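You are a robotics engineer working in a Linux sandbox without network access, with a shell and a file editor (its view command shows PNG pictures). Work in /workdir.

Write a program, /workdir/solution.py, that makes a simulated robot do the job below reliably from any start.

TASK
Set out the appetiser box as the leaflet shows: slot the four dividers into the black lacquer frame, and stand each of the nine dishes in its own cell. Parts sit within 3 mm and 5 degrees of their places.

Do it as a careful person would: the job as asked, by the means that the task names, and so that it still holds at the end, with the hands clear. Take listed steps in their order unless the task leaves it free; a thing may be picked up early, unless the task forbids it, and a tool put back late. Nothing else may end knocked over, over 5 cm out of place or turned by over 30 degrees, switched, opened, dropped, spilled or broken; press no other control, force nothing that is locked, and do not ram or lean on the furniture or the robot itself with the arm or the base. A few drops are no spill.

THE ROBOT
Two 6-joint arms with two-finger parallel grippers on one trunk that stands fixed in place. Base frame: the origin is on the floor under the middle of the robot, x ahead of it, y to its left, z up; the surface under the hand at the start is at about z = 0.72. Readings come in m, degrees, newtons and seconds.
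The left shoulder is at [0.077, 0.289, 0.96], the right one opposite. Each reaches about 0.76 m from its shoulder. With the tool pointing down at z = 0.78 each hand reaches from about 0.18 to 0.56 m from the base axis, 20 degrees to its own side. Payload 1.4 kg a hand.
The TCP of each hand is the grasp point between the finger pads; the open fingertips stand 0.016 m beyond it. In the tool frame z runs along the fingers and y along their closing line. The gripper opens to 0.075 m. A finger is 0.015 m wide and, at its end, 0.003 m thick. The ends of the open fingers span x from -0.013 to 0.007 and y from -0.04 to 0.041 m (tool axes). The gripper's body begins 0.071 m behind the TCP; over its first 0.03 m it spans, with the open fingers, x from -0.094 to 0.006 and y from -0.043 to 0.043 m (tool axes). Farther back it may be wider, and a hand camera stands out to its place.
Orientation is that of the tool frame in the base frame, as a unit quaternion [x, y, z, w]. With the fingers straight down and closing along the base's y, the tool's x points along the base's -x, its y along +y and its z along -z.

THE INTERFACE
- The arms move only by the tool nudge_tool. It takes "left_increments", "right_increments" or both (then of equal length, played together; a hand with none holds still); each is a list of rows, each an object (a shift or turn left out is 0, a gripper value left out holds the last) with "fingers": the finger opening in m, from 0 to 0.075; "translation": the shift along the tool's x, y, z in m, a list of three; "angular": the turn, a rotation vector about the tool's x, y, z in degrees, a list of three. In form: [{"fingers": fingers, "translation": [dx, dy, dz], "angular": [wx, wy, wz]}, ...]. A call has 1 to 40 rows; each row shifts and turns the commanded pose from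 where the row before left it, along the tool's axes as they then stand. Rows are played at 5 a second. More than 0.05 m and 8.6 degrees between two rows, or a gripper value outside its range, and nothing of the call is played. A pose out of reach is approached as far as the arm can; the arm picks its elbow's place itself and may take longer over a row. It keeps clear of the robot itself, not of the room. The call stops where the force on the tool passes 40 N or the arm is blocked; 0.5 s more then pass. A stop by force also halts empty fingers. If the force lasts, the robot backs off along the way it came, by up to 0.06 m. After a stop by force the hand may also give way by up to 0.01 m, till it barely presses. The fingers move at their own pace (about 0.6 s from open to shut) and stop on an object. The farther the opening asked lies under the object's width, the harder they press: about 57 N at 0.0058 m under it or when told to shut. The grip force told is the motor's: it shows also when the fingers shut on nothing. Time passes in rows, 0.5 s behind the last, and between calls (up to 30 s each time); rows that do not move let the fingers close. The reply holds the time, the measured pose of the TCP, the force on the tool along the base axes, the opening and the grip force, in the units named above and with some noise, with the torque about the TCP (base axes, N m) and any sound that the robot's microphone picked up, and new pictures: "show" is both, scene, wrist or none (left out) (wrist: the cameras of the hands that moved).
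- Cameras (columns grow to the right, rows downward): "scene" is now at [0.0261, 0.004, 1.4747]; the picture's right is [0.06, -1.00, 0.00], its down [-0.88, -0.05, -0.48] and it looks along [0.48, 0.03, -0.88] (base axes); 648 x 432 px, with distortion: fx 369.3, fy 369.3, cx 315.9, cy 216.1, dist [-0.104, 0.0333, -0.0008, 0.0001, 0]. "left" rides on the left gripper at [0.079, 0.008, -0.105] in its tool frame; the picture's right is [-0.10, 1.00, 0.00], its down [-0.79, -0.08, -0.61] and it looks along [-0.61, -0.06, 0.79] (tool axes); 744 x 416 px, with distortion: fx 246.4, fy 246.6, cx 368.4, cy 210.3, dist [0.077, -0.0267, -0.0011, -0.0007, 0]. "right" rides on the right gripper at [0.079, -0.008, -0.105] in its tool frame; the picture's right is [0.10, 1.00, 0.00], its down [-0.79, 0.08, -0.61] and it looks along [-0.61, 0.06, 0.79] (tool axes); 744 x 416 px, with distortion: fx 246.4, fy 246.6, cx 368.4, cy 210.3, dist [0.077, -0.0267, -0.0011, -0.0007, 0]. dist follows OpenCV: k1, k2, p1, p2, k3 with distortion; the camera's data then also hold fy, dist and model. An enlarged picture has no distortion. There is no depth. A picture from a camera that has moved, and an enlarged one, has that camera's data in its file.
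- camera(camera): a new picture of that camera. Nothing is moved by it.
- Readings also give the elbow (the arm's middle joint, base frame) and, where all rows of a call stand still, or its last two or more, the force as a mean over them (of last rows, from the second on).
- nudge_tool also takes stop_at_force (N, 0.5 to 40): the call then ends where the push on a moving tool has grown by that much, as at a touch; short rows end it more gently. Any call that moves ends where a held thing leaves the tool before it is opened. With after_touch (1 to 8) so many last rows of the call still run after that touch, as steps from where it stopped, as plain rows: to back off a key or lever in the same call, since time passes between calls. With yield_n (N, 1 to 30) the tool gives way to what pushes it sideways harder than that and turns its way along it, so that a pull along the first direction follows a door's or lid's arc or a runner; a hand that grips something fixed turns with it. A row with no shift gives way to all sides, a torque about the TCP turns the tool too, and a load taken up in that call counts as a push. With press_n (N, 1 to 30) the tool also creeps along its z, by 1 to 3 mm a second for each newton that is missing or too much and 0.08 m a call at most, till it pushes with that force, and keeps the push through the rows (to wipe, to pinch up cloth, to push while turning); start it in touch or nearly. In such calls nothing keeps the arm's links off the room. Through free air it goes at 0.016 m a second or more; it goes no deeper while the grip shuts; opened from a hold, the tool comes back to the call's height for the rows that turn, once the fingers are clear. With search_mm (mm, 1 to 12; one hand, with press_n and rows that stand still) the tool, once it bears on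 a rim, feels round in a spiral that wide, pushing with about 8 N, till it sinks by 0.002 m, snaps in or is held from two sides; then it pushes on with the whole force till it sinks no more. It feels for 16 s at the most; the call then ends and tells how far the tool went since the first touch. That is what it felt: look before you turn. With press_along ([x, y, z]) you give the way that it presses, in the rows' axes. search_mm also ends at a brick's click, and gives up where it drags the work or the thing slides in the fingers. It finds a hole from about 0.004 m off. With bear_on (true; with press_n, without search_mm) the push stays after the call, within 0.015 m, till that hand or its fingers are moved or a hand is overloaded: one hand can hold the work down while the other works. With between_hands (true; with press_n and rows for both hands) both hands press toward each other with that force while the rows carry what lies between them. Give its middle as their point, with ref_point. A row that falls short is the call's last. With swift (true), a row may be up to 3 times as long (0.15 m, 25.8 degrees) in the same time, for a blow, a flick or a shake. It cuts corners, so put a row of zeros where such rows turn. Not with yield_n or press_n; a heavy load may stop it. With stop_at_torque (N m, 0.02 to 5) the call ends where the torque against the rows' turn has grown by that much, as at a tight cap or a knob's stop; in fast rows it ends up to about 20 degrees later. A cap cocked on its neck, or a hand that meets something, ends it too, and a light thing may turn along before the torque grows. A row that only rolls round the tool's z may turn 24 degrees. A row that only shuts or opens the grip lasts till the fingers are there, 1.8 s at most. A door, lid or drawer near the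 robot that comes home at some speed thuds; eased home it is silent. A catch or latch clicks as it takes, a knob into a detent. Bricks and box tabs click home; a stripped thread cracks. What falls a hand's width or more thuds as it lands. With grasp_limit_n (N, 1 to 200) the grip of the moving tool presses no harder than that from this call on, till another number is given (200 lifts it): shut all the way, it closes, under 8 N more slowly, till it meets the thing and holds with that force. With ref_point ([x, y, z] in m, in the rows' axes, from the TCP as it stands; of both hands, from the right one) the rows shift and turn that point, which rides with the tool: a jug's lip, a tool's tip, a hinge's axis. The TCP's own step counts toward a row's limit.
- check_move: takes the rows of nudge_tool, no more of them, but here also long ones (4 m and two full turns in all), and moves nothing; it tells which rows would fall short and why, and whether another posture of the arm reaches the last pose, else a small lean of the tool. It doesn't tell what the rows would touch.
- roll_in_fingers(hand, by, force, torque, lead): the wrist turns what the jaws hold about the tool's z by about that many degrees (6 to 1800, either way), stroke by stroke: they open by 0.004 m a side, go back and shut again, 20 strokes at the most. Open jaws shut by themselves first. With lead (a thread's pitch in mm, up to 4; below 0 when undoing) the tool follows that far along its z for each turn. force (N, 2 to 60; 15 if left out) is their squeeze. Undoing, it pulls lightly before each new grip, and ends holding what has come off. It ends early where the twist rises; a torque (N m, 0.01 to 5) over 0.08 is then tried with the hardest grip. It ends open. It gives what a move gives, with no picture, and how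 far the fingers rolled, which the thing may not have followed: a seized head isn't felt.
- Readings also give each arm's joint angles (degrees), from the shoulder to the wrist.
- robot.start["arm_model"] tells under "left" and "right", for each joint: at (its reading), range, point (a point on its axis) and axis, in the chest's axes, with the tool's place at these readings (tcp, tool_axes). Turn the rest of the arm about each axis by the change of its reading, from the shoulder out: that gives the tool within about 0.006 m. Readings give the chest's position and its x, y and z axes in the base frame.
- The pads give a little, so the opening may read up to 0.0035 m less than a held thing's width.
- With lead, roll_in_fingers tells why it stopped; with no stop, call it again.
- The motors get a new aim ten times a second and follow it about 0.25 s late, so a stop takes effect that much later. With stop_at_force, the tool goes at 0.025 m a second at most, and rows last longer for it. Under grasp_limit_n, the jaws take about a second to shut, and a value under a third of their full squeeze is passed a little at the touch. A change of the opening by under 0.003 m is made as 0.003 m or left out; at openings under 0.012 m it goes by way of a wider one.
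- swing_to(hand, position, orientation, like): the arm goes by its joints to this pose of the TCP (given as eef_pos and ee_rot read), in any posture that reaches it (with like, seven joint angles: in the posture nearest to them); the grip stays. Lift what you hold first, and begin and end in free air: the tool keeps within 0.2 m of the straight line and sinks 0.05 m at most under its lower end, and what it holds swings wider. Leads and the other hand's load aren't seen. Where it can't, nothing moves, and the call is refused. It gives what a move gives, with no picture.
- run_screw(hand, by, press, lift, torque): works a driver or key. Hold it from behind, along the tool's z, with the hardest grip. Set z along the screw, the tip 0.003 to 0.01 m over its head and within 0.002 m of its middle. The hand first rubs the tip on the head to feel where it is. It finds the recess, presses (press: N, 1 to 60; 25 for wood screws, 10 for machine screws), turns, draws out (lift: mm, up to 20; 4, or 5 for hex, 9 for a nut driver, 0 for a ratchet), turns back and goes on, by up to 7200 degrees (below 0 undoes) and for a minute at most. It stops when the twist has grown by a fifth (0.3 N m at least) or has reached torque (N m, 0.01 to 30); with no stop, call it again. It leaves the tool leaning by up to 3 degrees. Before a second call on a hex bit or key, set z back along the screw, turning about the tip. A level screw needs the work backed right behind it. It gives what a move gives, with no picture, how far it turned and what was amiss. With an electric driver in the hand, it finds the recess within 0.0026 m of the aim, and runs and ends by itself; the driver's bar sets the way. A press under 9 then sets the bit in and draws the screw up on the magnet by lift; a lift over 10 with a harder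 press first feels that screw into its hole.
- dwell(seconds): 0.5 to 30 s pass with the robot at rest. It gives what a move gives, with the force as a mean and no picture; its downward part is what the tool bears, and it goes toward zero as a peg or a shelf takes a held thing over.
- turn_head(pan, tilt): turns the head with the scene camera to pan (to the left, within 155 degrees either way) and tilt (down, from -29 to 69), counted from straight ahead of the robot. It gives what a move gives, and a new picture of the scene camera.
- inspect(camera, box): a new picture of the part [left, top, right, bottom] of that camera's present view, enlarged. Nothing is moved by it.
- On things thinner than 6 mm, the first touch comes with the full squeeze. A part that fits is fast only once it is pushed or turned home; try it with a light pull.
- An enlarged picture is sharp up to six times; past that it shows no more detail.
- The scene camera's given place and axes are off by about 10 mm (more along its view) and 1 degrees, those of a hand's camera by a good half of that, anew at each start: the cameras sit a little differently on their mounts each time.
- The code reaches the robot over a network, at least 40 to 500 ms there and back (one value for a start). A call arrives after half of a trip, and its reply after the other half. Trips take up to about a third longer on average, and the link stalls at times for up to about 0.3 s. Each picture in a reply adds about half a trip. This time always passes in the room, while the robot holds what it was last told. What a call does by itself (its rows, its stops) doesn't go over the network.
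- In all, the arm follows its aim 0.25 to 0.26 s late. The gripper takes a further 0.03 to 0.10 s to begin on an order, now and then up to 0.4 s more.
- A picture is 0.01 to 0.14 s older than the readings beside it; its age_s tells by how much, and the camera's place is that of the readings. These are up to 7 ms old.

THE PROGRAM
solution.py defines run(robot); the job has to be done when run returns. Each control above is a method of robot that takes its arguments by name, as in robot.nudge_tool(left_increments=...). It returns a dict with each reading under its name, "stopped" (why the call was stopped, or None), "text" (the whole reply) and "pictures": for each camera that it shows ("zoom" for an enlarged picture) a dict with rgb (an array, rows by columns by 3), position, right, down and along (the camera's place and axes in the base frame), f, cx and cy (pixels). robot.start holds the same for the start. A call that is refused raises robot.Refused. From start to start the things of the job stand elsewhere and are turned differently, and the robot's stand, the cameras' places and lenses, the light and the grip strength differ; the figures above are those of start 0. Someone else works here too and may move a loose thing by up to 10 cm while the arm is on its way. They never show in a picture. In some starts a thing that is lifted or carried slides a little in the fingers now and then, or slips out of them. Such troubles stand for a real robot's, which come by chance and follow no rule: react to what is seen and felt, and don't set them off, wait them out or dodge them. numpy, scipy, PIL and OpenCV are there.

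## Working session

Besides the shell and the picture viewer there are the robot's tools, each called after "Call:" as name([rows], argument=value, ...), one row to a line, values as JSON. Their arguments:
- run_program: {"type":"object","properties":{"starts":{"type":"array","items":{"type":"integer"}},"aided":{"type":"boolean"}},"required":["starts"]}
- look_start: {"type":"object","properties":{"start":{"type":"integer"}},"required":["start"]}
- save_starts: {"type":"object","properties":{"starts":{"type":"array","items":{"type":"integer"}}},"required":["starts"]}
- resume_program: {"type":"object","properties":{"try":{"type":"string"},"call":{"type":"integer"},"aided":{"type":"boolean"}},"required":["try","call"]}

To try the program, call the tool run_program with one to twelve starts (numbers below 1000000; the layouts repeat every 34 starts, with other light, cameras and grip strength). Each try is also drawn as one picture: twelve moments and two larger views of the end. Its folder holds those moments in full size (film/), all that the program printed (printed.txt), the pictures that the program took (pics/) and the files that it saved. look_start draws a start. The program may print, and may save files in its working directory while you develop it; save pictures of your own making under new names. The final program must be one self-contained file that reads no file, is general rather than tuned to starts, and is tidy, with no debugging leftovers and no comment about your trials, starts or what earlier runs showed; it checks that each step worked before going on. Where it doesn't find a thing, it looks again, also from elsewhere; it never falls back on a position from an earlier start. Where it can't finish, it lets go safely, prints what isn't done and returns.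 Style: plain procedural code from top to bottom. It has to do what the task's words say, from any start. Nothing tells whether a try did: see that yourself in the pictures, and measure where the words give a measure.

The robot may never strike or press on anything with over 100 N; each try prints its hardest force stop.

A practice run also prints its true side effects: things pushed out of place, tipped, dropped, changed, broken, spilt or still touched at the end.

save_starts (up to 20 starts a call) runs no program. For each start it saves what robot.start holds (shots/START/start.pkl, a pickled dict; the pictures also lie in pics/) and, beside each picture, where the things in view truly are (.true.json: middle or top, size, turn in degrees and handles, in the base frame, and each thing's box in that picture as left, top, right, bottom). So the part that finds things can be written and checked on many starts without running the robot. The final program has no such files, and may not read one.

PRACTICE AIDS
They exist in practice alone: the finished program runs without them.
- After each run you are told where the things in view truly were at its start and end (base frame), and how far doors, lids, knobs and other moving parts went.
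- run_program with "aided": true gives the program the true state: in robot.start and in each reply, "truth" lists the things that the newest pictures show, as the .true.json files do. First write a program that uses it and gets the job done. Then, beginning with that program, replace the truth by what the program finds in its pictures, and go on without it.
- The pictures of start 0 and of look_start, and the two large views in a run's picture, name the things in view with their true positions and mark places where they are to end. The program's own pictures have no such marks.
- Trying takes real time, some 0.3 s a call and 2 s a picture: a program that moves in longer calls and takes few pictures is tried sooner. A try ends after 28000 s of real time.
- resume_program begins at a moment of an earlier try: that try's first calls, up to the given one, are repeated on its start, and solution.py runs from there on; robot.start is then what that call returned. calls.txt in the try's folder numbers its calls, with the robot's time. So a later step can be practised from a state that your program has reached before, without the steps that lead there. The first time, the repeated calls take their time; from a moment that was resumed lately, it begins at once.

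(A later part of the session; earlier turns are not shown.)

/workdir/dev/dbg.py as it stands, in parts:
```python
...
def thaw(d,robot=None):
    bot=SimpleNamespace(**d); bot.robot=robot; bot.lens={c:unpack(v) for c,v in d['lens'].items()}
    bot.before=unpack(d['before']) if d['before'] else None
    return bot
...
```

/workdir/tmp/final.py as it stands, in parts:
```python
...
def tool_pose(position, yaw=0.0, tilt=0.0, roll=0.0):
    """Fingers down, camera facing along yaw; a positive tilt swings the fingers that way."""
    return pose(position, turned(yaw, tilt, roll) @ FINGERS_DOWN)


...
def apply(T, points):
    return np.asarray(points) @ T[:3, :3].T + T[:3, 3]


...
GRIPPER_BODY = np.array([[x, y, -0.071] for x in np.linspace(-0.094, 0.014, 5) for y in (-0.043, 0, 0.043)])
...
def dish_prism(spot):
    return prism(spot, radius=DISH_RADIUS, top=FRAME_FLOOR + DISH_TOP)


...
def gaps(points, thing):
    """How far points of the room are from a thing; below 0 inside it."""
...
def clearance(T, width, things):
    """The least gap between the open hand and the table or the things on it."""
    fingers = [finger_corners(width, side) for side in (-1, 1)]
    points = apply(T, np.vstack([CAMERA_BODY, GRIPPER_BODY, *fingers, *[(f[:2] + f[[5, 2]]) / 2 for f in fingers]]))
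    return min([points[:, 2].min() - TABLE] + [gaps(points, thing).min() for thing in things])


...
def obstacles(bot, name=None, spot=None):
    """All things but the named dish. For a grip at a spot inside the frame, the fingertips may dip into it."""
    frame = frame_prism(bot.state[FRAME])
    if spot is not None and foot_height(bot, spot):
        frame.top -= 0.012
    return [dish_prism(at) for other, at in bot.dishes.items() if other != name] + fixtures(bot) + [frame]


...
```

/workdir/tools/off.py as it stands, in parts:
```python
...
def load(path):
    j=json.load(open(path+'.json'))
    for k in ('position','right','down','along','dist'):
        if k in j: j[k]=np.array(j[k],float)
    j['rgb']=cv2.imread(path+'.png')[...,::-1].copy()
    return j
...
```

```bash
cd /workdir && ls runs/050_start219 | grep -E "22[0-6]"; ls runs/050_start219/pics | wc -l; sed -n 1,207p dev/p1_base.py
```

```text
case221.pkl
case223.pkl
case225.pkl
d220_frame_s0.jpg
d220_frame_s1.jpg
d222_frame_s0.jpg
d222_frame_s1.jpg
d224_frame_s0.jpg
d224_frame_s1.jpg
d226_frame_s0.jpg
d226_frame_s1.jpg
f226_frame_s.pkl
1442
"""Sets out the appetiser box: four dividers into the frame, nine dishes into their cells.

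Poses are 4x4 matrices in the base frame, lengths are metres, angles are degrees.
The arms' readings are several degrees off, so every picture of the frame also
refines a small error model of the arms and cameras, and all fine moves are
steered by what the hand's own camera sees.
"""
from contextlib import suppress
from itertools import islice, product
from types import SimpleNamespace

import cv2
import numpy as np
from numpy.linalg import inv, norm
from scipy.ndimage import maximum_filter1d
from scipy.optimize import linear_sum_assignment
from scipy.spatial.transform import Rotation

# ---------------------------------------------------------------- the parts

TABLE = 0.72
FRAME_HALF, FRAME_INNER, FRAME_TOP, FRAME_FLOOR = 0.117, 0.108, 0.030, 0.008
FRAME_FOOT, GOLD_LINE, GROOVE = 0.0017, (0.0233, 0.0259), 0.03667
BAR_HALF, BAR_THICK, BAR_HEIGHT = 0.1115, 0.005, 0.022
DISH_RADIUS, DISH_INNER, DISH_RIM, DISH_TOP = 0.026, 0.0231, 0.0384, 0.046

# ---------------------------------------------------------------- geometry

UP = np.array([0.0, 0.0, 1.0])
FINGERS_DOWN = np.diag([-1.0, 1.0, -1.0])
SIDE = {"left": 1, "right": -1}
OTHER = {"left": "right", "right": "left"}


def pose(position=(0, 0, 0), rotation=None):
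    T = np.eye(4)
    T[:3, 3] = position
    if rotation is not None:
        T[:3, :3] = rotation
    return T


def turned(yaw=0.0, tilt=0.0, roll=0.0):
    return Rotation.from_euler("ZYX", [yaw, -tilt, roll], degrees=True).as_matrix()


def tool_pose(position, yaw=0.0, tilt=0.0, roll=0.0):
    """Fingers down, camera facing along yaw; a positive tilt swings the fingers that way."""
    return pose(position, turned(yaw, tilt, roll) @ FINGERS_DOWN)


def tool_angles(T):
    return Rotation.from_matrix(T[:3, :3] @ FINGERS_DOWN).as_euler("ZYX", degrees=True) * [1, -1, 1]


def heading(vector):
    return float(np.degrees(np.arctan2(vector[1], vector[0])))


def wrapped(angle, period=360.0):
    return (angle + period / 2) % period - period / 2


def shifted(T, shift):
    return pose(shift) @ T


def twist(v):
    return pose(v[:3], cv2.Rodrigues(np.array(v[3:], float))[0])


def untwist(T):
    return np.r_[T[:3, 3], Rotation.from_matrix(T[:3, :3]).as_rotvec()]


def apply(T, points):
    return np.asarray(points) @ T[:3, :3].T + T[:3, 3]


def spread(shift, angle):
    """Covariance of a pose from its standard deviations along and about its own axes."""
    return np.diag(np.r_[np.broadcast_to(shift, 3), np.radians(np.broadcast_to(angle, 3))] ** 2)


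# ---------------------------------------------------------------- the arms

UPPER_ARM, FOREARM, ELBOW_BEND = 0.264, 0.2523, 13.75
ARM_BASE = {hand: np.array([0.06, 0.3 * side]) for hand, side in SIDE.items()}


def arm_posture(hand, T):
    """Joint angles, spare reach, and a point and axis of each joint, for a tool pose."""
    base = np.r_[ARM_BASE[hand], 0.96]
    wrist = apply(T, [-0.043, 0.0, -0.167])
    swing = heading(wrist - base)
    out, across = turned(swing)[:, 0], turned(swing)[:, 1]
    pitch = np.arctan2(T[:3, 2] @ out, T[2, 2]) % (2 * np.pi)
    shoulder = base + 0.02 * out
    knuckle = wrist - 0.0737 * (np.sin(pitch) * out + np.cos(pitch) * UP)
    span = norm(knuckle - shoulder)
    bend = np.arccos(np.clip((span**2 - UPPER_ARM**2 - FOREARM**2) / (2 * UPPER_ARM * FOREARM), -1, 1))
    lift = np.arctan2((knuckle - shoulder) @ out, knuckle[2] - shoulder[2])
    lift -= np.arctan2(FOREARM * np.sin(bend), UPPER_ARM + FOREARM * np.cos(bend))
    elbow = shoulder + UPPER_ARM * (np.sin(lift) * out + np.cos(lift) * UP)
    lean_axis = np.cos(pitch) * out - np.sin(pitch) * UP
    angles = np.degrees([lift, bend, pitch - lift - bend, np.arcsin(np.clip(T[:3, 2] @ across, -1, 1)),
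                         np.arctan2(lean_axis @ T[:3, 1], lean_axis @ T[:3, 0])])
    angles += [0, ELBOW_BEND, -ELBOW_BEND, 0, 0]
    joints = [(base, UP), (shoulder, across), (elbow, across), (knuckle, across),
              (wrist, lean_axis), (wrist, T[:3, 2])]
    return angles, UPPER_ARM + FOREARM - span, joints


def leeway(hand, T):
    """The least of the spare reach and the camera's room to the arm's base in mm, and the joints' in degrees."""
    (lift, bend, nod, lean, roll), spare, _ = arm_posture(hand, T)
    spare = min(spare, norm(apply(T, [0.079, 0, -0.105])[:2] - ARM_BASE[hand]) - 0.15)
    return min(1000 * spare, 118 - lift, lift + 60, 165 - bend, 88 - abs(nod), 80 - abs(lean), 118 - abs(roll))


# ---------------------------------------------------------------- the error model

OFFSETS = {"left": slice(0, 6), "right": slice(6, 12)}
PLAY = {"left": slice(12, 18), "right": slice(18, 24)}
MOUNT = {"left": slice(24, 30), "right": slice(30, 36), "scene": slice(36, 42)}
FRAME, TARGET, HELD = slice(42, 45), slice(45, 48), slice(48, 54)
PLAY_SIZE = np.radians([0.35, 0.3, 0.35, 0.5, 0.4, 0.4])


def first_belief():
    """The state and its covariance: joint offsets, joint play, camera mounts, then the x, y and turn
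    of the frame and of the thing to be picked next, and the shift of a held thing in the fingers."""
    offsets = np.radians([1.0, 2.0, 2.0, 3.0, 3.0, 3.5])
    mount = np.r_[0.0035, 0.0035, 0.0075, np.radians([0.5] * 3)]
    head = np.r_[0.010, 0.010, 0.015, np.radians([1.0] * 3)]
    sizes = np.r_[offsets, offsets, PLAY_SIZE, PLAY_SIZE, mount, mount, head, np.full(12, 0.01)]
    return np.zeros(len(sizes)), np.diag(sizes**2)


def true_tool(state, hand, reading):
    T = np.eye(4)
    for (point, axis), error in zip(arm_posture(hand, reading)[2], state[OFFSETS[hand]] + state[PLAY[hand]]):
        turn = cv2.Rodrigues(axis * error)[0]
        T = T @ pose(point - turn @ point, turn)
    return T @ reading


def reading_for(bot, hand, goal):
    """The pose to command so that the tool truly comes to the goal."""
    reading = goal
    for _ in range(4):
        reading = reading @ inv(true_tool(bot.state, hand, reading)) @ goal
    return reading


def true_camera(bot, state, view):
    T = view.pose
    if view.camera in SIDE:
        mount = bot.mount[view.camera]
        T = true_tool(state, view.camera, T @ inv(mount)) @ mount
    return T @ twist(state[MOUNT[view.camera]])


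def camera_on_tool(bot, state, hand):
    return bot.mount[hand] @ twist(state[MOUNT[hand]])


def on_table(place, height=0.0):
    x, y, turn = place
    return pose([x, y, TABLE + height], turned(np.degrees(turn)))


def in_hand(bot, state):
    return twist(state[HELD]) @ bot.grasp


def slopes(predict, state):
    """A predicted pose, and how it changes with each entry of the state."""
    T = predict(state)
    back = inv(T)
    return T, np.array([untwist(back @ predict(state + 1e-6 * e)) / 1e-6 for e in np.eye(len(state))]).T


def loosen(bot, part, sizes, keep=0.0):
    """Forgets what is known of a part of the state, but for the share that is kept."""
    bot.cov[part, :] *= keep
    bot.cov[:, part] *= keep
    bot.cov[part, part] += (1 - keep**2) * np.diag(np.square(sizes))


def assume(bot, part, values, sizes):
    bot.state[part] = values
    loosen(bot, part, sizes)


def learn(bot, predict, fit):
    """Iterated Kalman update of the state from a pose fitted in a picture."""
    noise = inv(fit.weight + inv(spread(1.0, 90))) + spread(0.00015, 0.04)
    state = bot.state
    for _ in range(3):
        T, H = slopes(predict, state)
        gain = bot.cov @ H.T @ inv(H @ bot.cov @ H.T + noise)
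        state = bot.state + gain @ (untwist(inv(T) @ fit.pose) + H @ (state - bot.state))
    keep = np.eye(len(state)) - gain @ H
    bot.state, bot.cov = state, keep @ bot.cov @ keep.T + gain @ noise @ gain.T
```

```bash
cd /workdir && awk 'NR>=1120 && NR<=1215' runs/050_start219/log.txt | grep -E "#7[0-7][0-9]" | cut -c1-170; grep -n -E "^ *(7[0-7][0-9])\b" runs/050_start219/calls.txt | cut -c1-110 | sed -n 28,50p
```

```text
      #715 992.9s l ['travel', 'locate_fallen_dish'] 1 p=[0.2108, 0.4398, 1.0016] w=0.0748 g=0.0 F=[1.8, 0.5, 0.5]  
      #716 995.2s l ['travel', 'locate_fallen_dish'] 8 p=[0.3759, 0.2174, 0.8522] w=0.0748 g=0.1 F=[-1.4, 0.4, -0.2]  
      #719 996.6s l ['travel', 'locate_fallen_dish'] 1 p=[0.3764, 0.2161, 0.8517] w=0.0748 g=0.2 F=[-2.1, 1.5, 0.3]  
      #720 998.7s l ['travel', 'locate_fallen_dish'] 7 p=[0.381, 0.231, 0.8498] w=0.0748 g=0.2 F=[0.6, -0.2, -1.6]  
      #723 1000.1s l ['travel', 'locate_fallen_dish'] 1 p=[0.3804, 0.2313, 0.8492] w=0.0748 g=0.1 F=[-0.3, -0.1, 0.4]  
      #724 1003.6s l ['travel', 'locate_fallen_dish'] 14 p=[0.3794, 0.2052, 0.8525] w=0.0748 g=0.1 F=[0.9, -0.2, -0.9]  
      #730 1013.0s l ['travel', 'rescue_dish'] 1 p=[0.3791, 0.2052, 0.8527] w=0.0748 g=0.1 F=[0.4, 0.4, 0.2]  
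      #731 1017.7s l ['travel', 'rescue_dish'] 20 p=[0.3812, 0.2176, 0.8011] w=0.0748 g=0.0 F=[1.3, -0.1, 0.8]  
      #733 1020.5s l ['rescue_dish', 'take_stock'] 9 p=[0.3819, 0.2208, 0.7541] w=0.0748 g=0.0 F=[-0.6, 1.1, 1.3]  
      #734 1022.6s l ['grip', 'rescue_dish'] 1 p=[0.379, 0.2192, 0.7533] w=0.051 g=26.4 F=[-1.6, 0.1, 3.7]  
      #735 1027.5s l ['rescue_dish', 'take_stock'] 21 p=[0.3666, 0.2203, 0.8108] w=0.051 g=25.2 F=[1.9, -0.9, -0.7]  
      #736 1029.0s l ['rescue_dish', 'take_stock'] 4 p=[0.369, 0.2205, 0.7517] w=0.051 g=25.8 F=[-1.7, 0.9, 2.1]  
      #737 1030.8s l ['rescue_dish', 'take_stock'] 5 p=[0.3679, 0.22, 0.739] w=0.051 g=25.7 F=[-0.7, -0.1, 1.3]  
      #738 1031.9s l ['grip', 'rescue_dish'] 1 p=[0.3694, 0.2203, 0.7395] w=0.0751 g=0.1 F=[0.8, 0.2, 0.3]  
      #739 1034.0s l ['rise', 'rescue_dish'] 7 p=[0.3685, 0.2205, 0.8076] w=0.0751 g=0.0 F=[-0.4, -0.5, -1.8]  
      #740 1034.9s l ['travel', 'park'] 1 p=[0.3692, 0.2205, 0.8252] w=0.0751 g=0.0 F=[-0.5, 0.7, -1.2]  
      #741 1039.2s l ['travel', 'park'] 18 p=[0.2121, 0.4373, 1.0031] w=0.0751 g=0.1 F=[-0.7, 0.1, -1.4]  
      #750 1051.5s l ['travel', 'table_views'] 1 p=[0.2118, 0.4373, 1.0032] w=0.0751 g=0.0 F=[0.3, -0.5, -1.5]  
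      #751 1055.0s l ['travel', 'table_views'] 14 p=[0.3728, 0.4481, 0.9822] w=0.0751 g=0.2 F=[-2.6, -1.5, -0.3]  
      #753 1057.2s l ['travel', 'table_views'] 1 p=[0.3733, 0.4482, 0.9832] w=0.0751 g=0.1 F=[0.1, 0.4, 0.3]  
      #754 1060.7s l ['travel', 'table_views'] 14 p=[0.3985, 0.389, 0.9839] w=0.0751 g=0.1 F=[0.8, 0.6, 1.2]  
      #756 1063.2s l ['travel', 'table_views'] 1 p=[0.3988, 0.3893, 0.9854] w=0.0751 g=0.0 F=[3.0, 1.3, 0.8]  
      #757 1065.9s l ['travel', 'table_views'] 10 p=[0.3064, 0.0514, 0.9832] w=0.0751 g=0.0 F=[2.1, -2.0, 1.4]  
      #759 1068.4s l ['travel', 'park'] 1 p=[0.3069, 0.0518, 0.9831] w=0.0751 g=0.2 F=[1.2, -1.1, 0.5]  
      #760 1071.3s l ['travel', 'park'] 11 p=[0.2134, 0.4386, 1.0028] w=0.0751 g=0.0 F=[-1.6, -0.1, 0.3]  
      #761 1072.2s r ['travel', 'table_views'] 1 p=[0.217, -0.4434, 0.9998] w=0.0748 g=0.0 F=[0.9, -0.6, 0.3]  
      #762 1075.7s r ['travel', 'table_views'] 14 p=[0.3797, -0.4483, 0.9755] w=0.0748 g=0.0 F=[-2.4, 0.5, -0.7]  
      #764 1078.0s r ['travel', 'table_views'] 1 p=[0.3781, -0.4491, 0.9742] w=0.0748 g=0.1 F=[2.4, -0.8, 0.7]  
      #765 1081.3s r ['travel', 'table_views'] 13 p=[0.4029, -0.3901, 0.9808] w=0.0748 g=0.1 F=[-3.5, 1.0, -1.3]  
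      #767 1083.9s r ['travel', 'table_views'] 1 p=[0.403, -0.3902, 0.9809] w=0.0748 g=0.1 F=[-1.7, -0.3, 0.1]  
      #768 1086.6s r ['travel', 'table_views'] 10 p=[0.3092, -0.0484, 0.9816] w=0.0748 g=0.1 F=[-2.9, -2.0, -1.9]  
      #770 1088.9s r ['travel', 'park'] 1 p=[0.31, -0.0481, 0.9835] w=0.0748 g=0.1 F=[0.3, 0.8, -0.5]  
      #771 1091.8s r ['travel', 'park'] 11 p=[0.2173, -0.4461, 0.9996] w=0.0748 g=0.0 F=[-1.4, 1.0, -0.8]  
      #776 1095.1s l ['travel', 'locate_fallen_dish'] 1 p=[0.2138, 0.4378, 1.0028] w=0.0751 g=0.1 F=[-0.5, -0.4, -0.3]  
      #777 1098.1s l ['travel', 'locate_fallen_dish'] 11 p=[0.3427, 0.0775, 0.8519] w=0.0751 g=0.1 F=[0.4, -0.4, 0.5]  
727:727 1011.5 s check_move
728:728 1011.7 s check_move
729:729 1012.0 s check_move
730:730 1013.0 s nudge_tool
731:731 1017.7 s nudge_tool
732:732 1017.9 s inspect
733:733 1020.5 s nudge_tool
734:734 1022.6 s nudge_tool
735:735 1027.5 s nudge_tool
736:736 1029.0 s nudge_tool
737:737 1030.8 s nudge_tool
738:738 1031.9 s nudge_tool
739:739 1034.0 s nudge_tool
740:740 1034.9 s nudge_tool
741:741 1039.2 s nudge_tool
742:742 1039.4 s camera
743:743 1039.7 s inspect
744:744 1042.8 s turn_head
745:745 1043.2 s camera
746:746 1046.2 s turn_head
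747:747 1046.5 s camera
748:748 1049.2 s turn_head
749:749 1049.4 s camera
```

```bash
cd /workdir && ls runs/050_start219/pics | sed -n 1,6p; ls runs/050_start219/pics | grep png | awk -F_ '$1>=300 && $1<=345' | tr '\n' ' '; python3 - <<'E'
import pickle
for n in (221,223,225):
    d=pickle.load(open(f'/workdir/runs/050_start219/case{n}.pkl','rb'))
    print(n,[(t['name'],t['centre'],t['yaw'],t['tilt']) for t in d['truth'] if 'leaf' not in t['name']])
E
```

```text
000_left.json
000_left.png
000_right.json
000_right.png
000_scene.json
000_scene.png
302_zoom.png 306_left.png 307_zoom.png 309_left.png 310_zoom.png 315_zoom.png 316_left.png 317_zoom.png 320_zoom.png 321_left.png 322_zoom.png 326_zoom.png 327_left.png 328_zoom.png 330_zoom.png 331_left.png 332_zoom.png 335_zoom.png 341_scene.png 342_zoom.png 345_zoom.png 221 [('lacquer frame', [0.368, -0.003, 0.735], -89.0, 0), ('red divider', [0.331, -0.003, 0.739], -89.0, 0), ('pale divider', [0.367, 0.034, 0.739], 1.0, 0), ('red divider', [0.404, -0.003, 0.739], -89.0, 0), ('pale divider', [0.367, -0.04, 0.739], 1.0, 0), ('edamame dish', [0.44, 0.071, 0.75], -139.0, 0), ('tofu dish', [0.44, -0.002, 0.75], -144.0, 0), ('pumpkin dish', [0.442, -0.076, 0.75], 90.0, 0), ('black bean dish', [0.367, 0.07, 0.75], -42.0, 0), ('radish dish', [0.368, -0.003, 0.75], 134.0, 0), ('roe dish', [0.368, -0.076, 0.75], 172.0, 0), ('omelette dish', [0.292, 0.071, 0.75], -77.0, 0), ('cucumber dish', [0.649, 0.031, 0.746], -171.0, 90), ('plum dish', [0.394, -0.304, 0.742], -20.0, 0)]
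223 [('lacquer frame', [0.368, -0.003, 0.735], -89.0, 0), ('red divider', [0.331, -0.003, 0.739], -89.0, 0), ('pale divider', [0.367, 0.034, 0.739], 1.0, 0), ('red divider', [0.404, -0.003, 0.739], -89.0, 0), ('pale divider', [0.367, -0.04, 0.739], 1.0, 0), ('edamame dish', [0.44, 0.071, 0.75], -139.0, 0), ('tofu dish', [0.44, -0.002, 0.75], -144.0, 0), ('pumpkin dish', [0.442, -0.076, 0.75], 90.0, 0), ('black bean dish', [0.367, 0.07, 0.75], -42.0, 0), ('radish dish', [0.368, -0.003, 0.75], 134.0, 0), ('roe dish', [0.368, -0.076, 0.75], 172.0, 0), ('omelette dish', [0.292, 0.071, 0.75], -77.0, 0), ('cucumber dish', [0.384, 0.212, 0.746], -162.0, 90), ('plum dish', [0.394, -0.304, 0.742], -20.0, 0)]
225 [('lacquer frame', [0.368, -0.003, 0.735], -89.0, 0), ('red divider', [0.331, -0.003, 0.739], -89.0, 0), ('pale divider', [0.367, 0.034, 0.739], 1.0, 0), ('red divider', [0.404, -0.003, 0.739], -89.0, 0), ('pale divider', [0.367, -0.04, 0.739], 1.0, 0), ('edamame dish', [0.44, 0.071, 0.75], -139.0, 0), ('tofu dish', [0.44, -0.002, 0.75], -144.0, 0), ('pumpkin dish', [0.442, -0.076, 0.75], 90.0, 0), ('black bean dish', [0.362, 0.065, 0.755], -29.0, 62), ('radish dish', [0.368, -0.003, 0.75], 134.0, 0), ('roe dish', [0.368, -0.076, 0.75], 172.0, 0), ('omelette dish', [0.292, 0.071, 0.75], -77.0, 0), ('cucumber dish', [0.368, 0.224, 0.742], -154.0, 0), ('plum dish', [0.394, -0.304, 0.742], -20.0, 0)]
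```

```bash
cd /workdir && python3 - <<'E'
import cv2,numpy as np
a=[cv2.imread(f'runs/050_start219/{n}.jpg') for n in ('d222_frame_s0','d224_frame_s0','d222_frame_s1','d224_frame_s1')]
a=[cv2.resize(x,(648,int(648*x.shape[0]/x.shape[1]))) for x in a]
h=min(a[2].shape[0],a[3].shape[0])
cv2.imwrite('/tmp/v1.png',np.vstack([np.hstack(a[:2]),np.hstack([a[2][:h],a[3][:h]])]))
E
cat dev/p7_plan.py
```

```text
# ---------------------------------------------------------------- keeping clear

CAMERA_BODY = np.array([[x, y, z] for x, z in ((0.098, -0.118), (0.088, -0.101), (0.072, -0.098), (0.04, -0.1))
                        for y in (-0.015, 0.015)])
GRIPPER_BODY = np.array([[x, y, -0.071] for x in np.linspace(-0.094, 0.014, 5) for y in (-0.043, 0, 0.043)])


def prism(place, half=(0, 0), radius=0.0, top=0.0):
    """A thing on the table: a rectangle, grown by a radius, up to a height."""
    return SimpleNamespace(pose=on_table(np.r_[place, 0][:3]), half=np.array(half), radius=radius, top=top)


def dish_prism(spot):
    return prism(spot, radius=DISH_RADIUS, top=FRAME_FLOOR + DISH_TOP)


def frame_prism(place):
    return prism(place, (FRAME_HALF, FRAME_HALF), top=FRAME_TOP)


def fixtures(bot):
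    """The plate that the arms stand on, the rack and the dividers in it."""
    return ([prism([-0.14, 0], (0.3, 0.44), top=0.145)]
            + [prism(place, (0.125, 0.026), top=0.01) for place in bot.rack]
            + [prism(place, (BAR_HALF, BAR_THICK / 2), top=0.028) for places in bot.bars.values() for place in places])


def gaps(points, thing):
    """How far points of the room are from a thing; below 0 inside it."""
    local = (points - thing.pose[:3, 3]) @ thing.pose[:3, :3]
    beyond = np.abs(local[:, :2]) - thing.half
    beside = norm(np.maximum(beyond, 0), axis=1) + np.minimum(beyond.max(1), 0) - thing.radius
    above = local[:, 2] - thing.top
    return np.where((beside > 0) & (above > 0), np.hypot(beside, above), np.maximum(beside, above))


def clearance(T, width, things):
    """The least gap between the open hand and the table or the things on it."""
    fingers = [finger_corners(width, side) for side in (-1, 1)]
    points = apply(T, np.vstack([CAMERA_BODY, GRIPPER_BODY, *fingers, *[(f[:2] + f[[5, 2]]) / 2 for f in fingers]]))
    return min([points[:, 2].min() - TABLE] + [gaps(points, thing).min() for thing in things])


def flat(spots):
    return np.c_[spots, np.full(len(spots), TABLE)]


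def foot_height(bot, spot):
    return FRAME_FLOOR * (gaps(flat([spot]), frame_prism(bot.state[FRAME]))[0] < 0)


def obstacles(bot, name=None, spot=None):
    """All things but the named dish. For a grip at a spot inside the frame, the fingertips may dip into it."""
    frame = frame_prism(bot.state[FRAME])
    if spot is not None and foot_height(bot, spot):
        frame.top -= 0.012
    return [dish_prism(at) for other, at in bot.dishes.items() if other != name] + fixtures(bot) + [frame]


# ---------------------------------------------------------------- bringing the frame within reach

WORK_AREA = np.array([[0.355, -0.045, -0.2], [0.435, 0.025, 0.2]])  # least and most x, y and turn
FRAME_EDGE = np.vstack([edge([FRAME_HALF, -FRAME_HALF - 0.006, 0], [FRAME_HALF, FRAME_HALF + 0.006, 0], 20)[:, :3]
                        @ turned(90 * quarter).T for quarter in range(4)])


def within_reach(place):
    return bool(((WORK_AREA[0] < place) & (place < WORK_AREA[1])).all())


def swept(way):
    return np.vstack([apply(on_table(place), FRAME_EDGE) for place in way])


def in_the_way(way, thing, margin):
    """Whether the frame ends too near a thing, or comes too near it and nearer than it began."""
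    first, least, last = (gaps(points, thing).min() for points in way)
    return last < margin or least < min(margin, first - 0.002)


def plan_drag(bot):
    """The frame's places on its way to the work area, and the dishes that must make room."""
    start, options = bot.state[FRAME], []
    for x in (0.37, 0.385, 0.4, 0.415):
        for y in (-0.03, -0.01, 0.01):
            for corner in ((0.5, 0.5, 0.5), (0.2, 0.8, 0.3), (0, 1, 0), (0, 1, 1), (0.8, 0.2, 0.5)):
                goal = np.array([x, y, 0.0])
                way = np.vstack([np.linspace(start, start + corner * (goal - start), 9)[:-1],
                                 np.linspace(start + corner * (goal - start), goal, 9)])
                points = swept(way[:1]), swept(way), swept(way[-1:])
                blocking = [name for name, spot in bot.dishes.items() if in_the_way(points, dish_prism(spot), 0.018)]
                faults = sum(in_the_way(points, thing, 0.012) for thing in fixtures(bot))
                overhang = max(0.0, bot.table_edge + 0.01 - points[1][:, 0].min())
                length = norm(np.diff(way[:, :2], axis=0), axis=1).sum()
                options.append((10 * faults + 300 * overhang + len(blocking) + 4 * length + 8 * (x + y), way, blocking))
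    return min(options, key=lambda option: option[0])[1:]


def plan_wall_grip(bot, way):
    """The hand and the pinch on a wall that take the frame farthest along its way, and how far."""
    things = [dish_prism(spot) for spot in bot.dishes.values()] + fixtures(bot)
    pull, options = heading(way[-1] - way[0]), []
    for hand, quarter, along, yaw, tilt in product(SIDE, range(4), (-0.07, 0, 0.07), (0, 180), (0, 12, 24, 36)):
        wall = pose(rotation=turned(90 * quarter)) @ tool_pose([along, FRAME_HALF - 0.0045, FRAME_TOP], yaw, tilt)
        poses = [on_table(place) @ wall for place in way]
        if leeway(hand, shifted(poses[0], 0.08 * UP)) < 8 or clearance(poses[0], 0.036, things) < 0.006:
            continue
        count = next((i for i, T in enumerate(poses) if leeway(hand, T) < 10), len(way))
        lever = abs((poses[0][:2, 3] - way[0][:2]) @ turned(pull)[:2, 1])
        options.append((count - 10 * lever - 10 * abs(along) - tilt / 30, count, hand, wall))
    _, count, hand, wall = max(options, key=lambda option: option[0], default=(0, 0, None, None))
    if count < 3:
        raise Trouble("no wall of the frame can be gripped")
    return hand, wall, count


def drag_frame(bot, way):
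    hand, wall, count = plan_wall_grip(bot, way)
    note('   drag', hand, count, wall[:3, 3], tool_angles(wall).round(), way[0], way[8], way[-1])
    travel(bot, hand, shifted(on_table(way[0]) @ wall, 0.08 * UP), 0.036)
    for height in (0.03, 0.0):
        if not see_frame(bot, [look(bot, hand)]) or norm(bot.state[FRAME][:2] - way[0][:2]) > 0.02:
            raise Trouble("the frame is not where it was")
        move(bot, hand, shifted(on_table(bot.state[FRAME]) @ wall, height * UP), step=0.01)
    if not 0.005 < grip(bot, hand, 0.0, grasp_limit_n=200) < 0.012:
        raise Trouble("the fingers did not close on the frame's wall")
    move(bot, hand, *[on_table(place) @ wall for place in way[1:count]], step=0.01)
    end = on_table(way[count - 1]) @ wall
    note('   lag', mm((end - tool_now(bot, hand))[:3, 3]), bot.reply[hand + '_ft_force'])
    further = shifted(end, 0.6 * (end - tool_now(bot, hand))[:3, 3] * [1, 1, 0])
    if leeway(hand, further) > 10:
        move(bot, hand, further, step=0.003)
    frame = tool_now(bot, hand) @ inv(wall)
    assume(bot, FRAME, np.r_[frame[:2, 3], np.radians(heading(frame[:, 0]))], [0.006, 0.006, 0.06])
    grip(bot, hand, 0.026)
    move(bot, hand, shifted(tool_now(bot, hand), 0.08 * UP), step=0.015)
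    see_frame(bot, [look(bot, hand)])
    note('   dragged', bot.state[FRAME])
```

View /tmp/v1.png

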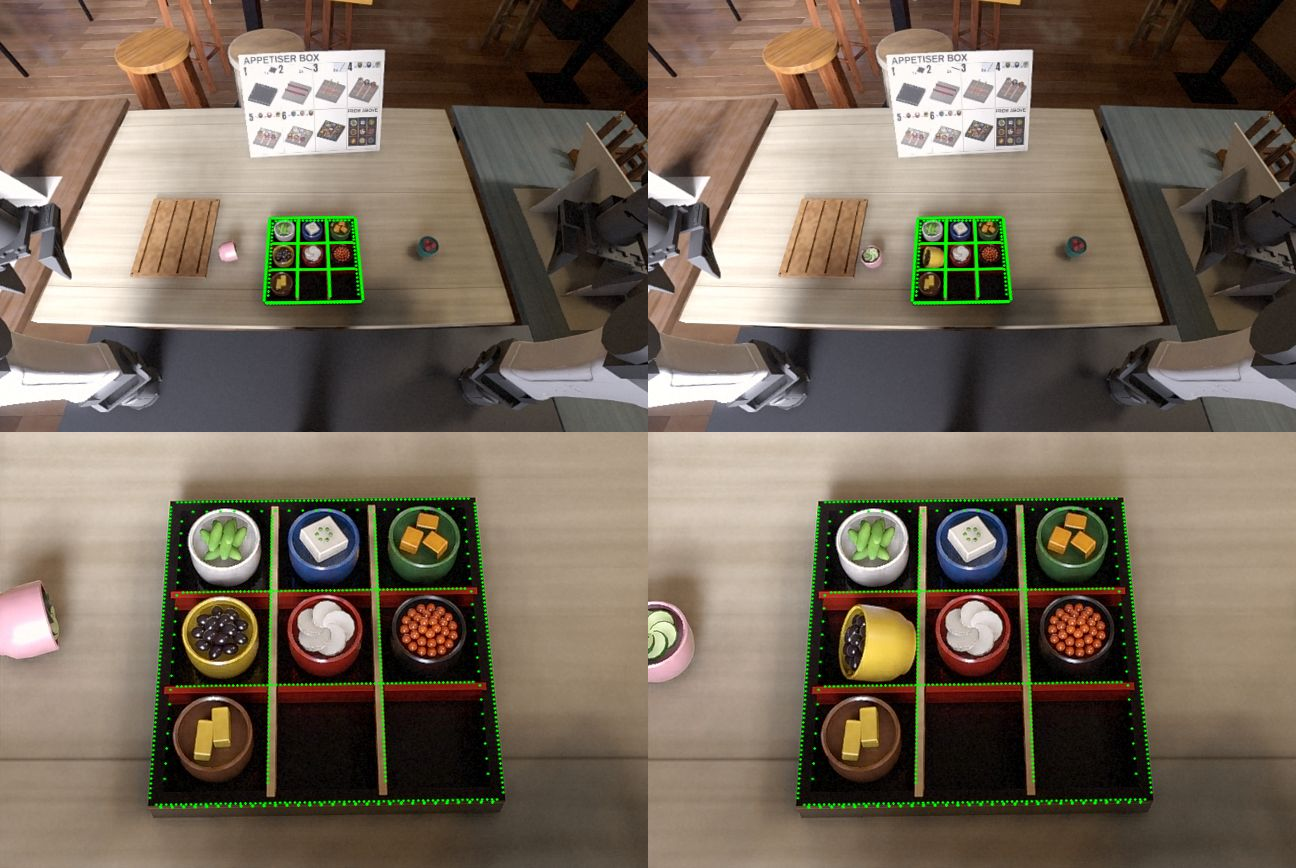

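```bash
cd /workdir && cat tools/o2.py | head -20; python3 - <<'E'
exec(open('tools/o2.py').read())
d=pickle.load(open('runs/050_start219/case223.pkl','rb')); bot=thaw(d['bot'])
T=tool_pose([0.393,0.214,0.7448],-71,-30)
bb=dish_prism(bot.dishes['black bean']); print(bot.dishes['black bean'])
print('model',gaps(apply(T,GRIPPER_BODY),bb).min(), clearance(T,0.075,obstacles(bot,'cucumber')))
dense=np.array([[x,y,z] for x in np.linspace(-0.094,0.014,20) for y in np.linspace(-.043,.043,20) for z in(-0.071,-0.086,-0.101)])
print('dense',gaps(apply(T,dense),bb).min())
E
```

```text
import json,glob,sys
for f in sorted(glob.glob('/workdir/dev/p[0-9]_*.py'))+['/workdir/dev/dbg.py']: exec(open(f).read())
DBG['save']=False
def load(path,cam=None):
    j=json.load(open(path+'.json')); j['rgb']=cv2.imread(path+'.png')[...,::-1].copy()
    return make_view(j,cam or path.split('_')[-1])
def overlay(v,T,E,name='/workdir/tmp/a.png',sc=1):
    im=(255*(v.rgb/255.)**0.7).astype(np.uint8)[...,::-1].copy(); im=cv2.resize(im,None,fx=sc,fy=sc,interpolation=cv2.INTER_CUBIC)
    X=apply(T,E[:,:3]); uv=project(v,X[X[:,2]>0.02]); ok=is_clear(v,uv)
    for u,o in zip((uv+0.5)*sc-0.5,ok):
        if (np.abs(u)<3000).all(): cv2.circle(im,tuple(np.round(u*16).astype(int).tolist()),12,(0,255,0) if o else (255,0,255),-1,cv2.LINE_AA,4)
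    if name: cv2.imwrite(name,im)
    return im
[0.37 0.07]
model 0.0021981408908462 0.0021981408908462
dense -1.958701195697507e-05
```

```bash
cd /workdir && cat dev/p2_move.py dev/p8_dishes.py
```

```text
# ---------------------------------------------------------------- moving

class Trouble(Exception):
    """A step did not work out."""


def read_pose(reply, hand):
    return pose(reply[hand + "_eef_pos"], Rotation.from_quat(reply[hand + "_ee_rot"]).as_matrix())


def tool_now(bot, hand):
    return true_tool(bot.state, hand, read_pose(bot.reply, hand))


def opening(bot, hand):
    return bot.reply[hand + "_width"]


def line_between(start, end, step, turn):
    """Poses along a straight line, with yaw, tilt and roll changing evenly."""
    a, b = tool_angles(start), tool_angles(end)
    count = int(max(1, np.ceil(norm(end[:3, 3] - start[:3, 3]) / step), np.ceil(np.abs(b - a).sum() / turn)))
    return [tool_pose(start[:3, 3] + (end[:3, 3] - start[:3, 3]) * i / count, *(a + (b - a) * i / count))
            for i in range(1, count + 1)]


def commands_for(bot, hand, goals, step, turn=7.0):
    commands = [bot.command[hand]]
    for goal in goals:
        commands += line_between(commands[-1], reading_for(bot, hand, goal), step, turn)
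    return commands[1:]


def as_rows(last, commands):
    """The rows that lead through commanded poses, rounded as the robot takes them, and where they end."""
    rows = []
    for command in commands:
        step = untwist(inv(last) @ command)
        shift, turn = step[:3].round(4), np.degrees(step[3:]).round(1)
        rows.append({"translation": shift.tolist(), "angular": turn.tolist()})
        last = last @ twist(np.r_[shift, np.radians(turn)])
    return rows, last


def can_reach(bot, hand, *goals):
    """Asks the robot whether the tool gets through these true poses."""
    rows, _ = as_rows(bot.command[hand], commands_for(bot, hand, goals, 0.2, 45))
    return "every row is in reach" in bot.robot.check_move(**{hand + "_increments": rows[:40]})["text"]


def can_get_to(bot, hand, goal):
    """Whether the tool can come down onto a pose from above."""
    return can_reach(bot, hand, shifted(goal, 0.07 * UP), goal)


def play(bot, hand, commands, fingers=None, **options):
    for first in range(0, len(commands), 40):
        rows, last = as_rows(bot.command[hand], commands[first:first + 40])
        if fingers is not None:
            rows[0]["fingers"] = float(fingers)
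        bot.reply = bot.robot.nudge_tool(**{hand + "_increments": rows}, **options)
        reading = read_pose(bot.reply, hand)
        note('        lag', mm((reading - last)[:3, 3]))
        if bot.reply["stopped"] or "out of reach" in bot.reply["text"] or norm((reading - last)[:3, 3]) > 0.025:
            bot.command, bot.adrift = {side: read_pose(bot.reply, side) for side in SIDE}, set(SIDE)
            raise Trouble(bot.reply["stopped"] or f"the {hand} hand fell short of its goal")
        bot.command[hand] = last


def move(bot, hand, *goals, step=0.03, fingers=None, **options):
    """Takes the tool along straight lines through true poses."""
    play(bot, hand, commands_for(bot, hand, goals, step), fingers, **options)


def swing_home(bot, hand):
    """Rows are relative, and a stop leaves the commanded pose unknown; a swing on the spot fixes it again."""
    T = bot.command[hand]
    bot.reply = bot.robot.swing_to(hand=hand, position=T[:3, 3].tolist(), like=bot.reply[hand + "_joint angles"],
                                   orientation=Rotation.from_matrix(T[:3, :3]).as_quat().tolist())
    bot.adrift.discard(hand)


def grip(bot, hand, width, **options):
    play(bot, hand, [bot.command[hand]], width, **options)
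    return opening(bot, hand)


def rise(bot, hand, height=0.04):
    move(bot, hand, shifted(tool_now(bot, hand), height * UP), step=0.01)


def carry(bot, hand, *goals, **options):
    """Takes the held thing through true poses."""
    move(bot, hand, *[goal @ inv(in_hand(bot, bot.state)) for goal in goals], **options)


def held_now(bot, hand):
    return tool_now(bot, hand) @ in_hand(bot, bot.state)


# ---------------------------------------------------------------- the dishes

PITCH = 2 * GROOVE
CELLS = {name: PITCH * np.array([1 - i // 3, 1 - i % 3]) for i, name in enumerate(DISH_COLOURS)}
DISH_GRIP_HEIGHT, DISH_SQUEEZE, DISH_CARRY = 0.040, 28, 0.07
DISH_TILTS = (-20, -10, 0, 5, 10, 15, 20, 25, 30, 35, 40, 45, 50, 55, 60, 63)
DISH_SLIDE = (0.003, 0.0005, 0.003, 0.01, 0.06, 0.001)


def rim_outline(eye):
    angle = np.linspace(0, 2 * np.pi, 60, endpoint=False)
    out = np.c_[np.cos(angle), np.sin(angle), 0 * angle]
    return np.vstack([np.hstack([radius * out + DISH_RIM * UP, way * np.cross(UP, out), 0 * out])
                      for radius, way in ((DISH_RADIUS, 1), (DISH_INNER, -1))])


def cell_spot(bot, name):
    return apply(on_table(bot.state[FRAME]), np.r_[CELLS[name], 0])[:2]


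def see_dish(bot, camera, place, slack=None):
    close = look_at(bot, camera, apply(place(bot.state), box_corners([-0.032, -0.032, 0.03], [0.032, 0.032, 0.045])))
    return see(bot, [close], place, rim_outline, (30, 0.33 if camera == "scene" else 0.5), slack, (60, 30, 14))


def see_standing_dish(bot, camera, foot):
    return see_dish(bot, camera, lambda state: on_table(state[TARGET], foot))


def see_held_dish(bot, hand):
    reading = read_pose(bot.reply, hand)
    return see_dish(bot, hand, lambda state: true_tool(state, hand, reading) @ in_hand(bot, state), (HELD, DISH_SLIDE))


def nearer_hand(spot):
    return min(SIDE, key=lambda hand: norm(spot - ARM_BASE[hand]))


def viewpoints(bot, hand, spot, height=0.13, apart=40):
    """Up to three poses from which the hand's camera sees a spot of the table well."""
    out = spot - ARM_BASE[hand]
    tilt = np.clip((norm(out) - 0.44) * 190, 0, 30)
    over = ARM_BASE[hand] + min(norm(out), 0.605) * out / norm(out)
    poses = [tool_pose(np.r_[over - 0.02 * turned(heading(out) + swing)[:2, 0], TABLE + height + extra], heading(out) + swing, tilt)
             for swing, extra in ((0, 0), (-apart, 0), (apart, 0), (0, 0.05), (-90, 0), (90, 0))]
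    return islice((T for T in poses if leeway(hand, T) > 0 and can_reach(bot, hand, T)), 3)


def examine(bot, hand, name):
    """Brings the hand's camera over a dish and measures where it and its neighbours stand now."""
    spot = bot.dishes[name]
    foot = foot_height(bot, spot)
    for T in viewpoints(bot, hand, spot):
        travel(bot, hand, T, 0.075)
        view = look(bot, hand)
        seen = find_dishes(bot, view, foot)
        bot.bare |= find_bare_table(bot, view)
        if name in seen and norm(seen[name][0] - spot) < 0.04:
            bot.dishes.update({other: at for other, (at, sure) in seen.items() if sure > 3 and norm(at - spot) < 0.2})
            assume(bot, TARGET, np.r_[seen[name][0], 0], [0.003, 0.003, 0.001])
            if see_standing_dish(bot, hand, foot):
                bot.dishes[name] = bot.state[TARGET][:2].copy()
                return
    raise Trouble(f"the {name} dish is not where it was")


def dish_grip(spot, foot, yaw, tilt):
    """At a steep tilt the fingers take the dish nearer their ends, which gains reach."""
    short = np.clip((tilt - 40) * 0.0005, 0, 0.011)
    return on_table(np.r_[spot, np.radians(yaw)], foot) @ tool_pose([-short, 0, DISH_GRIP_HEIGHT], tilt=tilt)


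def dish_grips(hand, spot, foot, tilt, things):
    """The worth and yaw of each grip at this tilt that has room, best first."""
    options = []
    for swing in range(-90, 91, 10):
        yaw = heading(spot - ARM_BASE[hand]) + swing
        T = dish_grip(spot, foot, yaw, tilt)
        room = min(leeway(hand, T), leeway(hand, shifted(T, DISH_CARRY * UP)))
        gap = clearance(T, 0.062 if foot else 0.07, things) if room > (2 if tilt > 55 else 8) else 0
        if gap > 0.004:
            options.append((min(room, 20) / 20 + min(gap, 0.012) / 0.004 - (swing / 70) ** 2, yaw))
    return sorted(options, reverse=True)


def plan_carry(bot, hand, name, spots, tilts):
    """The first of the spots that the dish can be taken to, with the tilt and both yaws for it."""
    start = bot.dishes[name]

    def grips_at(spot, tilt):
        return dish_grips(hand, spot, foot_height(bot, spot), tilt, obstacles(bot, name, spot))

    def reachable(spot, tilt, grips):
        while grips and not can_get_to(bot, hand, dish_grip(spot, foot_height(bot, spot), grips[0][1], tilt)):
            grips.pop(0)
        return bool(grips)

    picks = {tilt: grips_at(start, tilt) for tilt in tilts}
    for spot in spots:
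        puts = {tilt: grips_at(spot, tilt) for tilt in tilts if picks[tilt]}
        worth = {tilt: picks[tilt][0][0] + puts[tilt][0][0] - abs(tilt) / 15 for tilt in puts if puts[tilt]}
        for tilt in sorted(worth, key=worth.get, reverse=True):
            if reachable(start, tilt, picks[tilt]) and reachable(spot, tilt, puts[tilt]):
                return SimpleNamespace(spot=spot, tilt=tilt, take_yaw=picks[tilt][0][1], put_yaw=puts[tilt][0][1])
    return None


def take_dish(bot, hand, name, yaw, tilt):
    foot = foot_height(bot, bot.dishes[name])
    width = 0.063 if foot else 0.07
    over = max(0.028, 0.0015 * tilt - 0.01)

    def goal(height):
        return dish_grip(bot.state[TARGET][:2], foot + height, yaw, tilt)

    move(bot, hand, goal(max(over, 0.06)), goal(over), fingers=width)
    if not see_standing_dish(bot, hand, foot):
        raise Trouble(f"the {name} dish has gone from under the hand")
    move(bot, hand, goal(0.02), goal(0.0), step=0.008)
    if tilt <= 30 and not see_standing_dish(bot, hand, foot):
        raise Trouble(f"the {name} dish is not between the fingers")
    close_on_dish(bot, hand, foot)


def close_on_dish(bot, hand, foot):
    yaw, tilt, _ = tool_angles(tool_now(bot, hand))
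    seen = inv(on_table(np.r_[bot.state[TARGET][:2], np.radians(yaw)], foot)) @ tool_now(bot, hand)
    note('   close', mm(np.r_[seen[:3, 3], tool_angles(seen)]))
    seen[1, 3] = 0.0
    bot.grasp = inv(seen)
    assume(bot, HELD, 0.0, [0.001, 0.0005, 0.001, 0.01, 0.01, 0.001])
    grip(bot, hand, 0.0, grasp_limit_n=DISH_SQUEEZE)
    if not holds_dish(bot, hand):
        raise Trouble("the fingers did not close on a dish")


def holds_dish(bot, hand):
    return 0.035 < opening(bot, hand) < 0.062 and bot.reply[hand + "_finger_force"] > DISH_SQUEEZE / 4


def carry_dish(bot, hand, *goals, step=0.02):
    carry(bot, hand, *goals, step=step)
    if not holds_dish(bot, hand):
        raise Trouble("the dish has slipped from the fingers")


def bring_dish(bot, hand, stand):
    """Lifts the held dish, over its neighbours unless it is nearly there, to 2.5 cm above where it is to stand."""
    start = held_now(bot, hand)
    carry_dish(bot, hand, shifted(start, 0.01 * UP), step=0.005)
    far = norm((stand - start)[:2, 3]) > 0.015
    over = [shifted(T, (TABLE + DISH_CARRY - T[2, 3]) * UP) for T in (start, stand) if far]
    carry_dish(bot, hand, *over, shifted(stand, 0.025 * UP))


def stand_dish(bot, hand, name, stand):
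    """Eases the held dish down the last millimetres and lets go."""
    carry_dish(bot, hand, shifted(stand, 0.004 * UP), shifted(stand, -0.003 * UP), step=0.003)
    bot.dishes[name] = held_now(bot, hand)[:2, 3]
    grip(bot, hand, 0.063 if foot_height(bot, stand[:2, 3]) else 0.07)


def put_in_cell(bot, hand, name, yaw, aim):
    """Steers the held dish by eye to the middle of its cell, plus aim, and stands it there, anew while it is off."""
    def stand(height=0.0):
        return on_table(np.r_[cell_spot(bot, name) + aim + trim, np.radians(yaw)], FRAME_FLOOR + height)

    def miss(held):
        if not see_frame(bot, [look(bot, hand)], held_now(bot, hand) if held else None):
            raise Trouble("the frame is not where it was")
        if held:
            bot.cov[HELD, HELD] += np.diag(np.square(DISH_SLIDE)) / 50
            see_held_dish(bot, hand)
            note('   miss', mm(np.r_[held_now(bot, hand)[:2, 3] - cell_spot(bot, name) - aim, held_now(bot, hand)[2, 3] - TABLE - FRAME_FLOOR]), 'held', mm(np.r_[bot.state[HELD][:3], np.degrees(bot.state[HELD][3:])]))
            return held_now(bot, hand)[:2, 3] - cell_spot(bot, name) - aim
        assume(bot, TARGET, np.r_[bot.dishes[name], 0], [0.003, 0.003, 0.001])
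        if not see_standing_dish(bot, hand, FRAME_FLOOR):
            raise Trouble(f"the {name} dish does not stand in its cell")
        note('   stood', mm(np.r_[(bot.state[TARGET][:2] - cell_spot(bot, name)) @ on_table(bot.state[FRAME])[:2, :2], 0]), true_miss(bot, name))
        return bot.state[TARGET][:2] - cell_spot(bot, name) - aim

    trim = np.zeros(2)
    bring_dish(bot, hand, stand())
    miss(True)
    carry_dish(bot, hand, stand(0.004), step=0.008)
    trim -= 0.6 * np.clip(miss(True), -0.006, 0.006)
    for enough in (0.0013, 0.0014, 0.0016, 0.0018, np.inf):
        stand_dish(bot, hand, name, stand())
        error = miss(False)
        if norm(error) < enough:
            break
        trim -= 0.6 * np.clip(error, -0.006, 0.006)
        close_on_dish(bot, hand, FRAME_FLOOR)
        carry_dish(bot, hand, stand(0.007), step=0.004)
    rise(bot, hand)


def put_on_spot(bot, hand, name, yaw, spot):
    stand = on_table(np.r_[spot, np.radians(yaw)], foot_height(bot, spot))
    bring_dish(bot, hand, stand)
    stand_dish(bot, hand, name, stand)
    rise(bot, hand)


def move_dish(bot, hand, name, plan, aim=None):
    """Carries out a plan, into the cell if an aim is given. After a setback the dish goes back where it stood."""
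    take_dish(bot, hand, name, plan.take_yaw, plan.tilt)
    origin = bot.dishes.pop(name)
    try:
        if aim is None:
            put_on_spot(bot, hand, name, plan.put_yaw, plan.spot)
        else:
            put_in_cell(bot, hand, name, plan.put_yaw, aim)
    except Trouble:
        bot.fallen.add(name)
        if holds_dish(bot, hand):
            put_on_spot(bot, hand, name, plan.take_yaw, origin)
        raise


def parking_spots(bot, hand, name, keep_clear):
    """Bare spots in easy reach, away from other things and from the points to keep clear; nearest first."""
    spots = GRID[::10, ::10][bot.bare[::10, ::10]]
    spots = spots[((bot.area[0] < spots) & (spots < bot.area[1])).all(1)]
    for thing in obstacles(bot, name):
        spots = spots[gaps(flat(spots), thing) > DISH_RADIUS + 0.03]
    spots = spots[norm(spots[:, None] - keep_clear[:, :2], axis=2).min(1, initial=1.0) > DISH_RADIUS + 0.035]
    reach = norm(spots - ARM_BASE[hand], axis=1)
    cost = norm(spots - bot.dishes[name], axis=1) + 3 * np.maximum(np.abs(reach - 0.4) - 0.08, 0)
    return [spots[i] for i in np.argsort(cost) if 0.26 < reach[i] < 0.54]


def put_aside(bot, name, keep_clear, hand=None):
    """Moves a dish to a free spot; where its neighbours leave no room for the hand, one of them goes first."""
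    def effort(hand):
        way = min((norm(at - spot) for at in parking_spots(bot, hand, name, keep_clear)), default=1.0)
        return way + 10 * max(0.0, norm(spot - ARM_BASE[hand]) - 0.44)

    spot = bot.dishes[name]
    if hand is None:
        hand = min(SIDE, key=effort)
        examine(bot, hand, name)
    plan = plan_carry(bot, hand, name, parking_spots(bot, hand, name, keep_clear), DISH_TILTS)
    note('   aside', name, hand, plan)
    if plan is None:
        lane = np.linspace(spot, spot + 0.17 * (ARM_BASE[hand] - spot) / norm(ARM_BASE[hand] - spot), 9)
        loose = {other: norm(lane - at, axis=1).min() for other, at in bot.dishes.items()
                 if other != name and not foot_height(bot, at)}
        if min(loose.values(), default=1.0) > 0.09:
            raise Trouble(f"the {name} dish is out of reach")
        name = min(loose, key=loose.get)
        examine(bot, hand, name)
        plan = plan_carry(bot, hand, name, parking_spots(bot, hand, name, np.vstack([keep_clear, flat(lane)])), DISH_TILTS)
        note('   aside first', name, hand, plan)
        if plan is None:
            raise Trouble(f"there is no room to grip the {name} dish")
    move_dish(bot, hand, name, plan)


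def set_dish(bot, name, aim):
    """Takes a dish to its cell or, if the hand can't do that in one go, nearer to it."""
    spot, cell = bot.dishes[name], cell_spot(bot, name)
    for other, at in bot.dishes.items():
        if other != name and norm(at - cell) < GROOVE:
            return put_aside(bot, other, flat([spot]))
    hand = min(SIDE, key=lambda hand: max(norm(cell - ARM_BASE[hand]), norm(spot - ARM_BASE[hand])))
    examine(bot, hand, name)
    plan = plan_carry(bot, hand, name, [cell], [tilt for tilt in DISH_TILTS if tilt <= 30])
    note('   set', name, hand, plan)
    if plan is None:
        put_aside(bot, name, flat([spot]), hand)
    else:
        move_dish(bot, hand, name, plan, aim)
```

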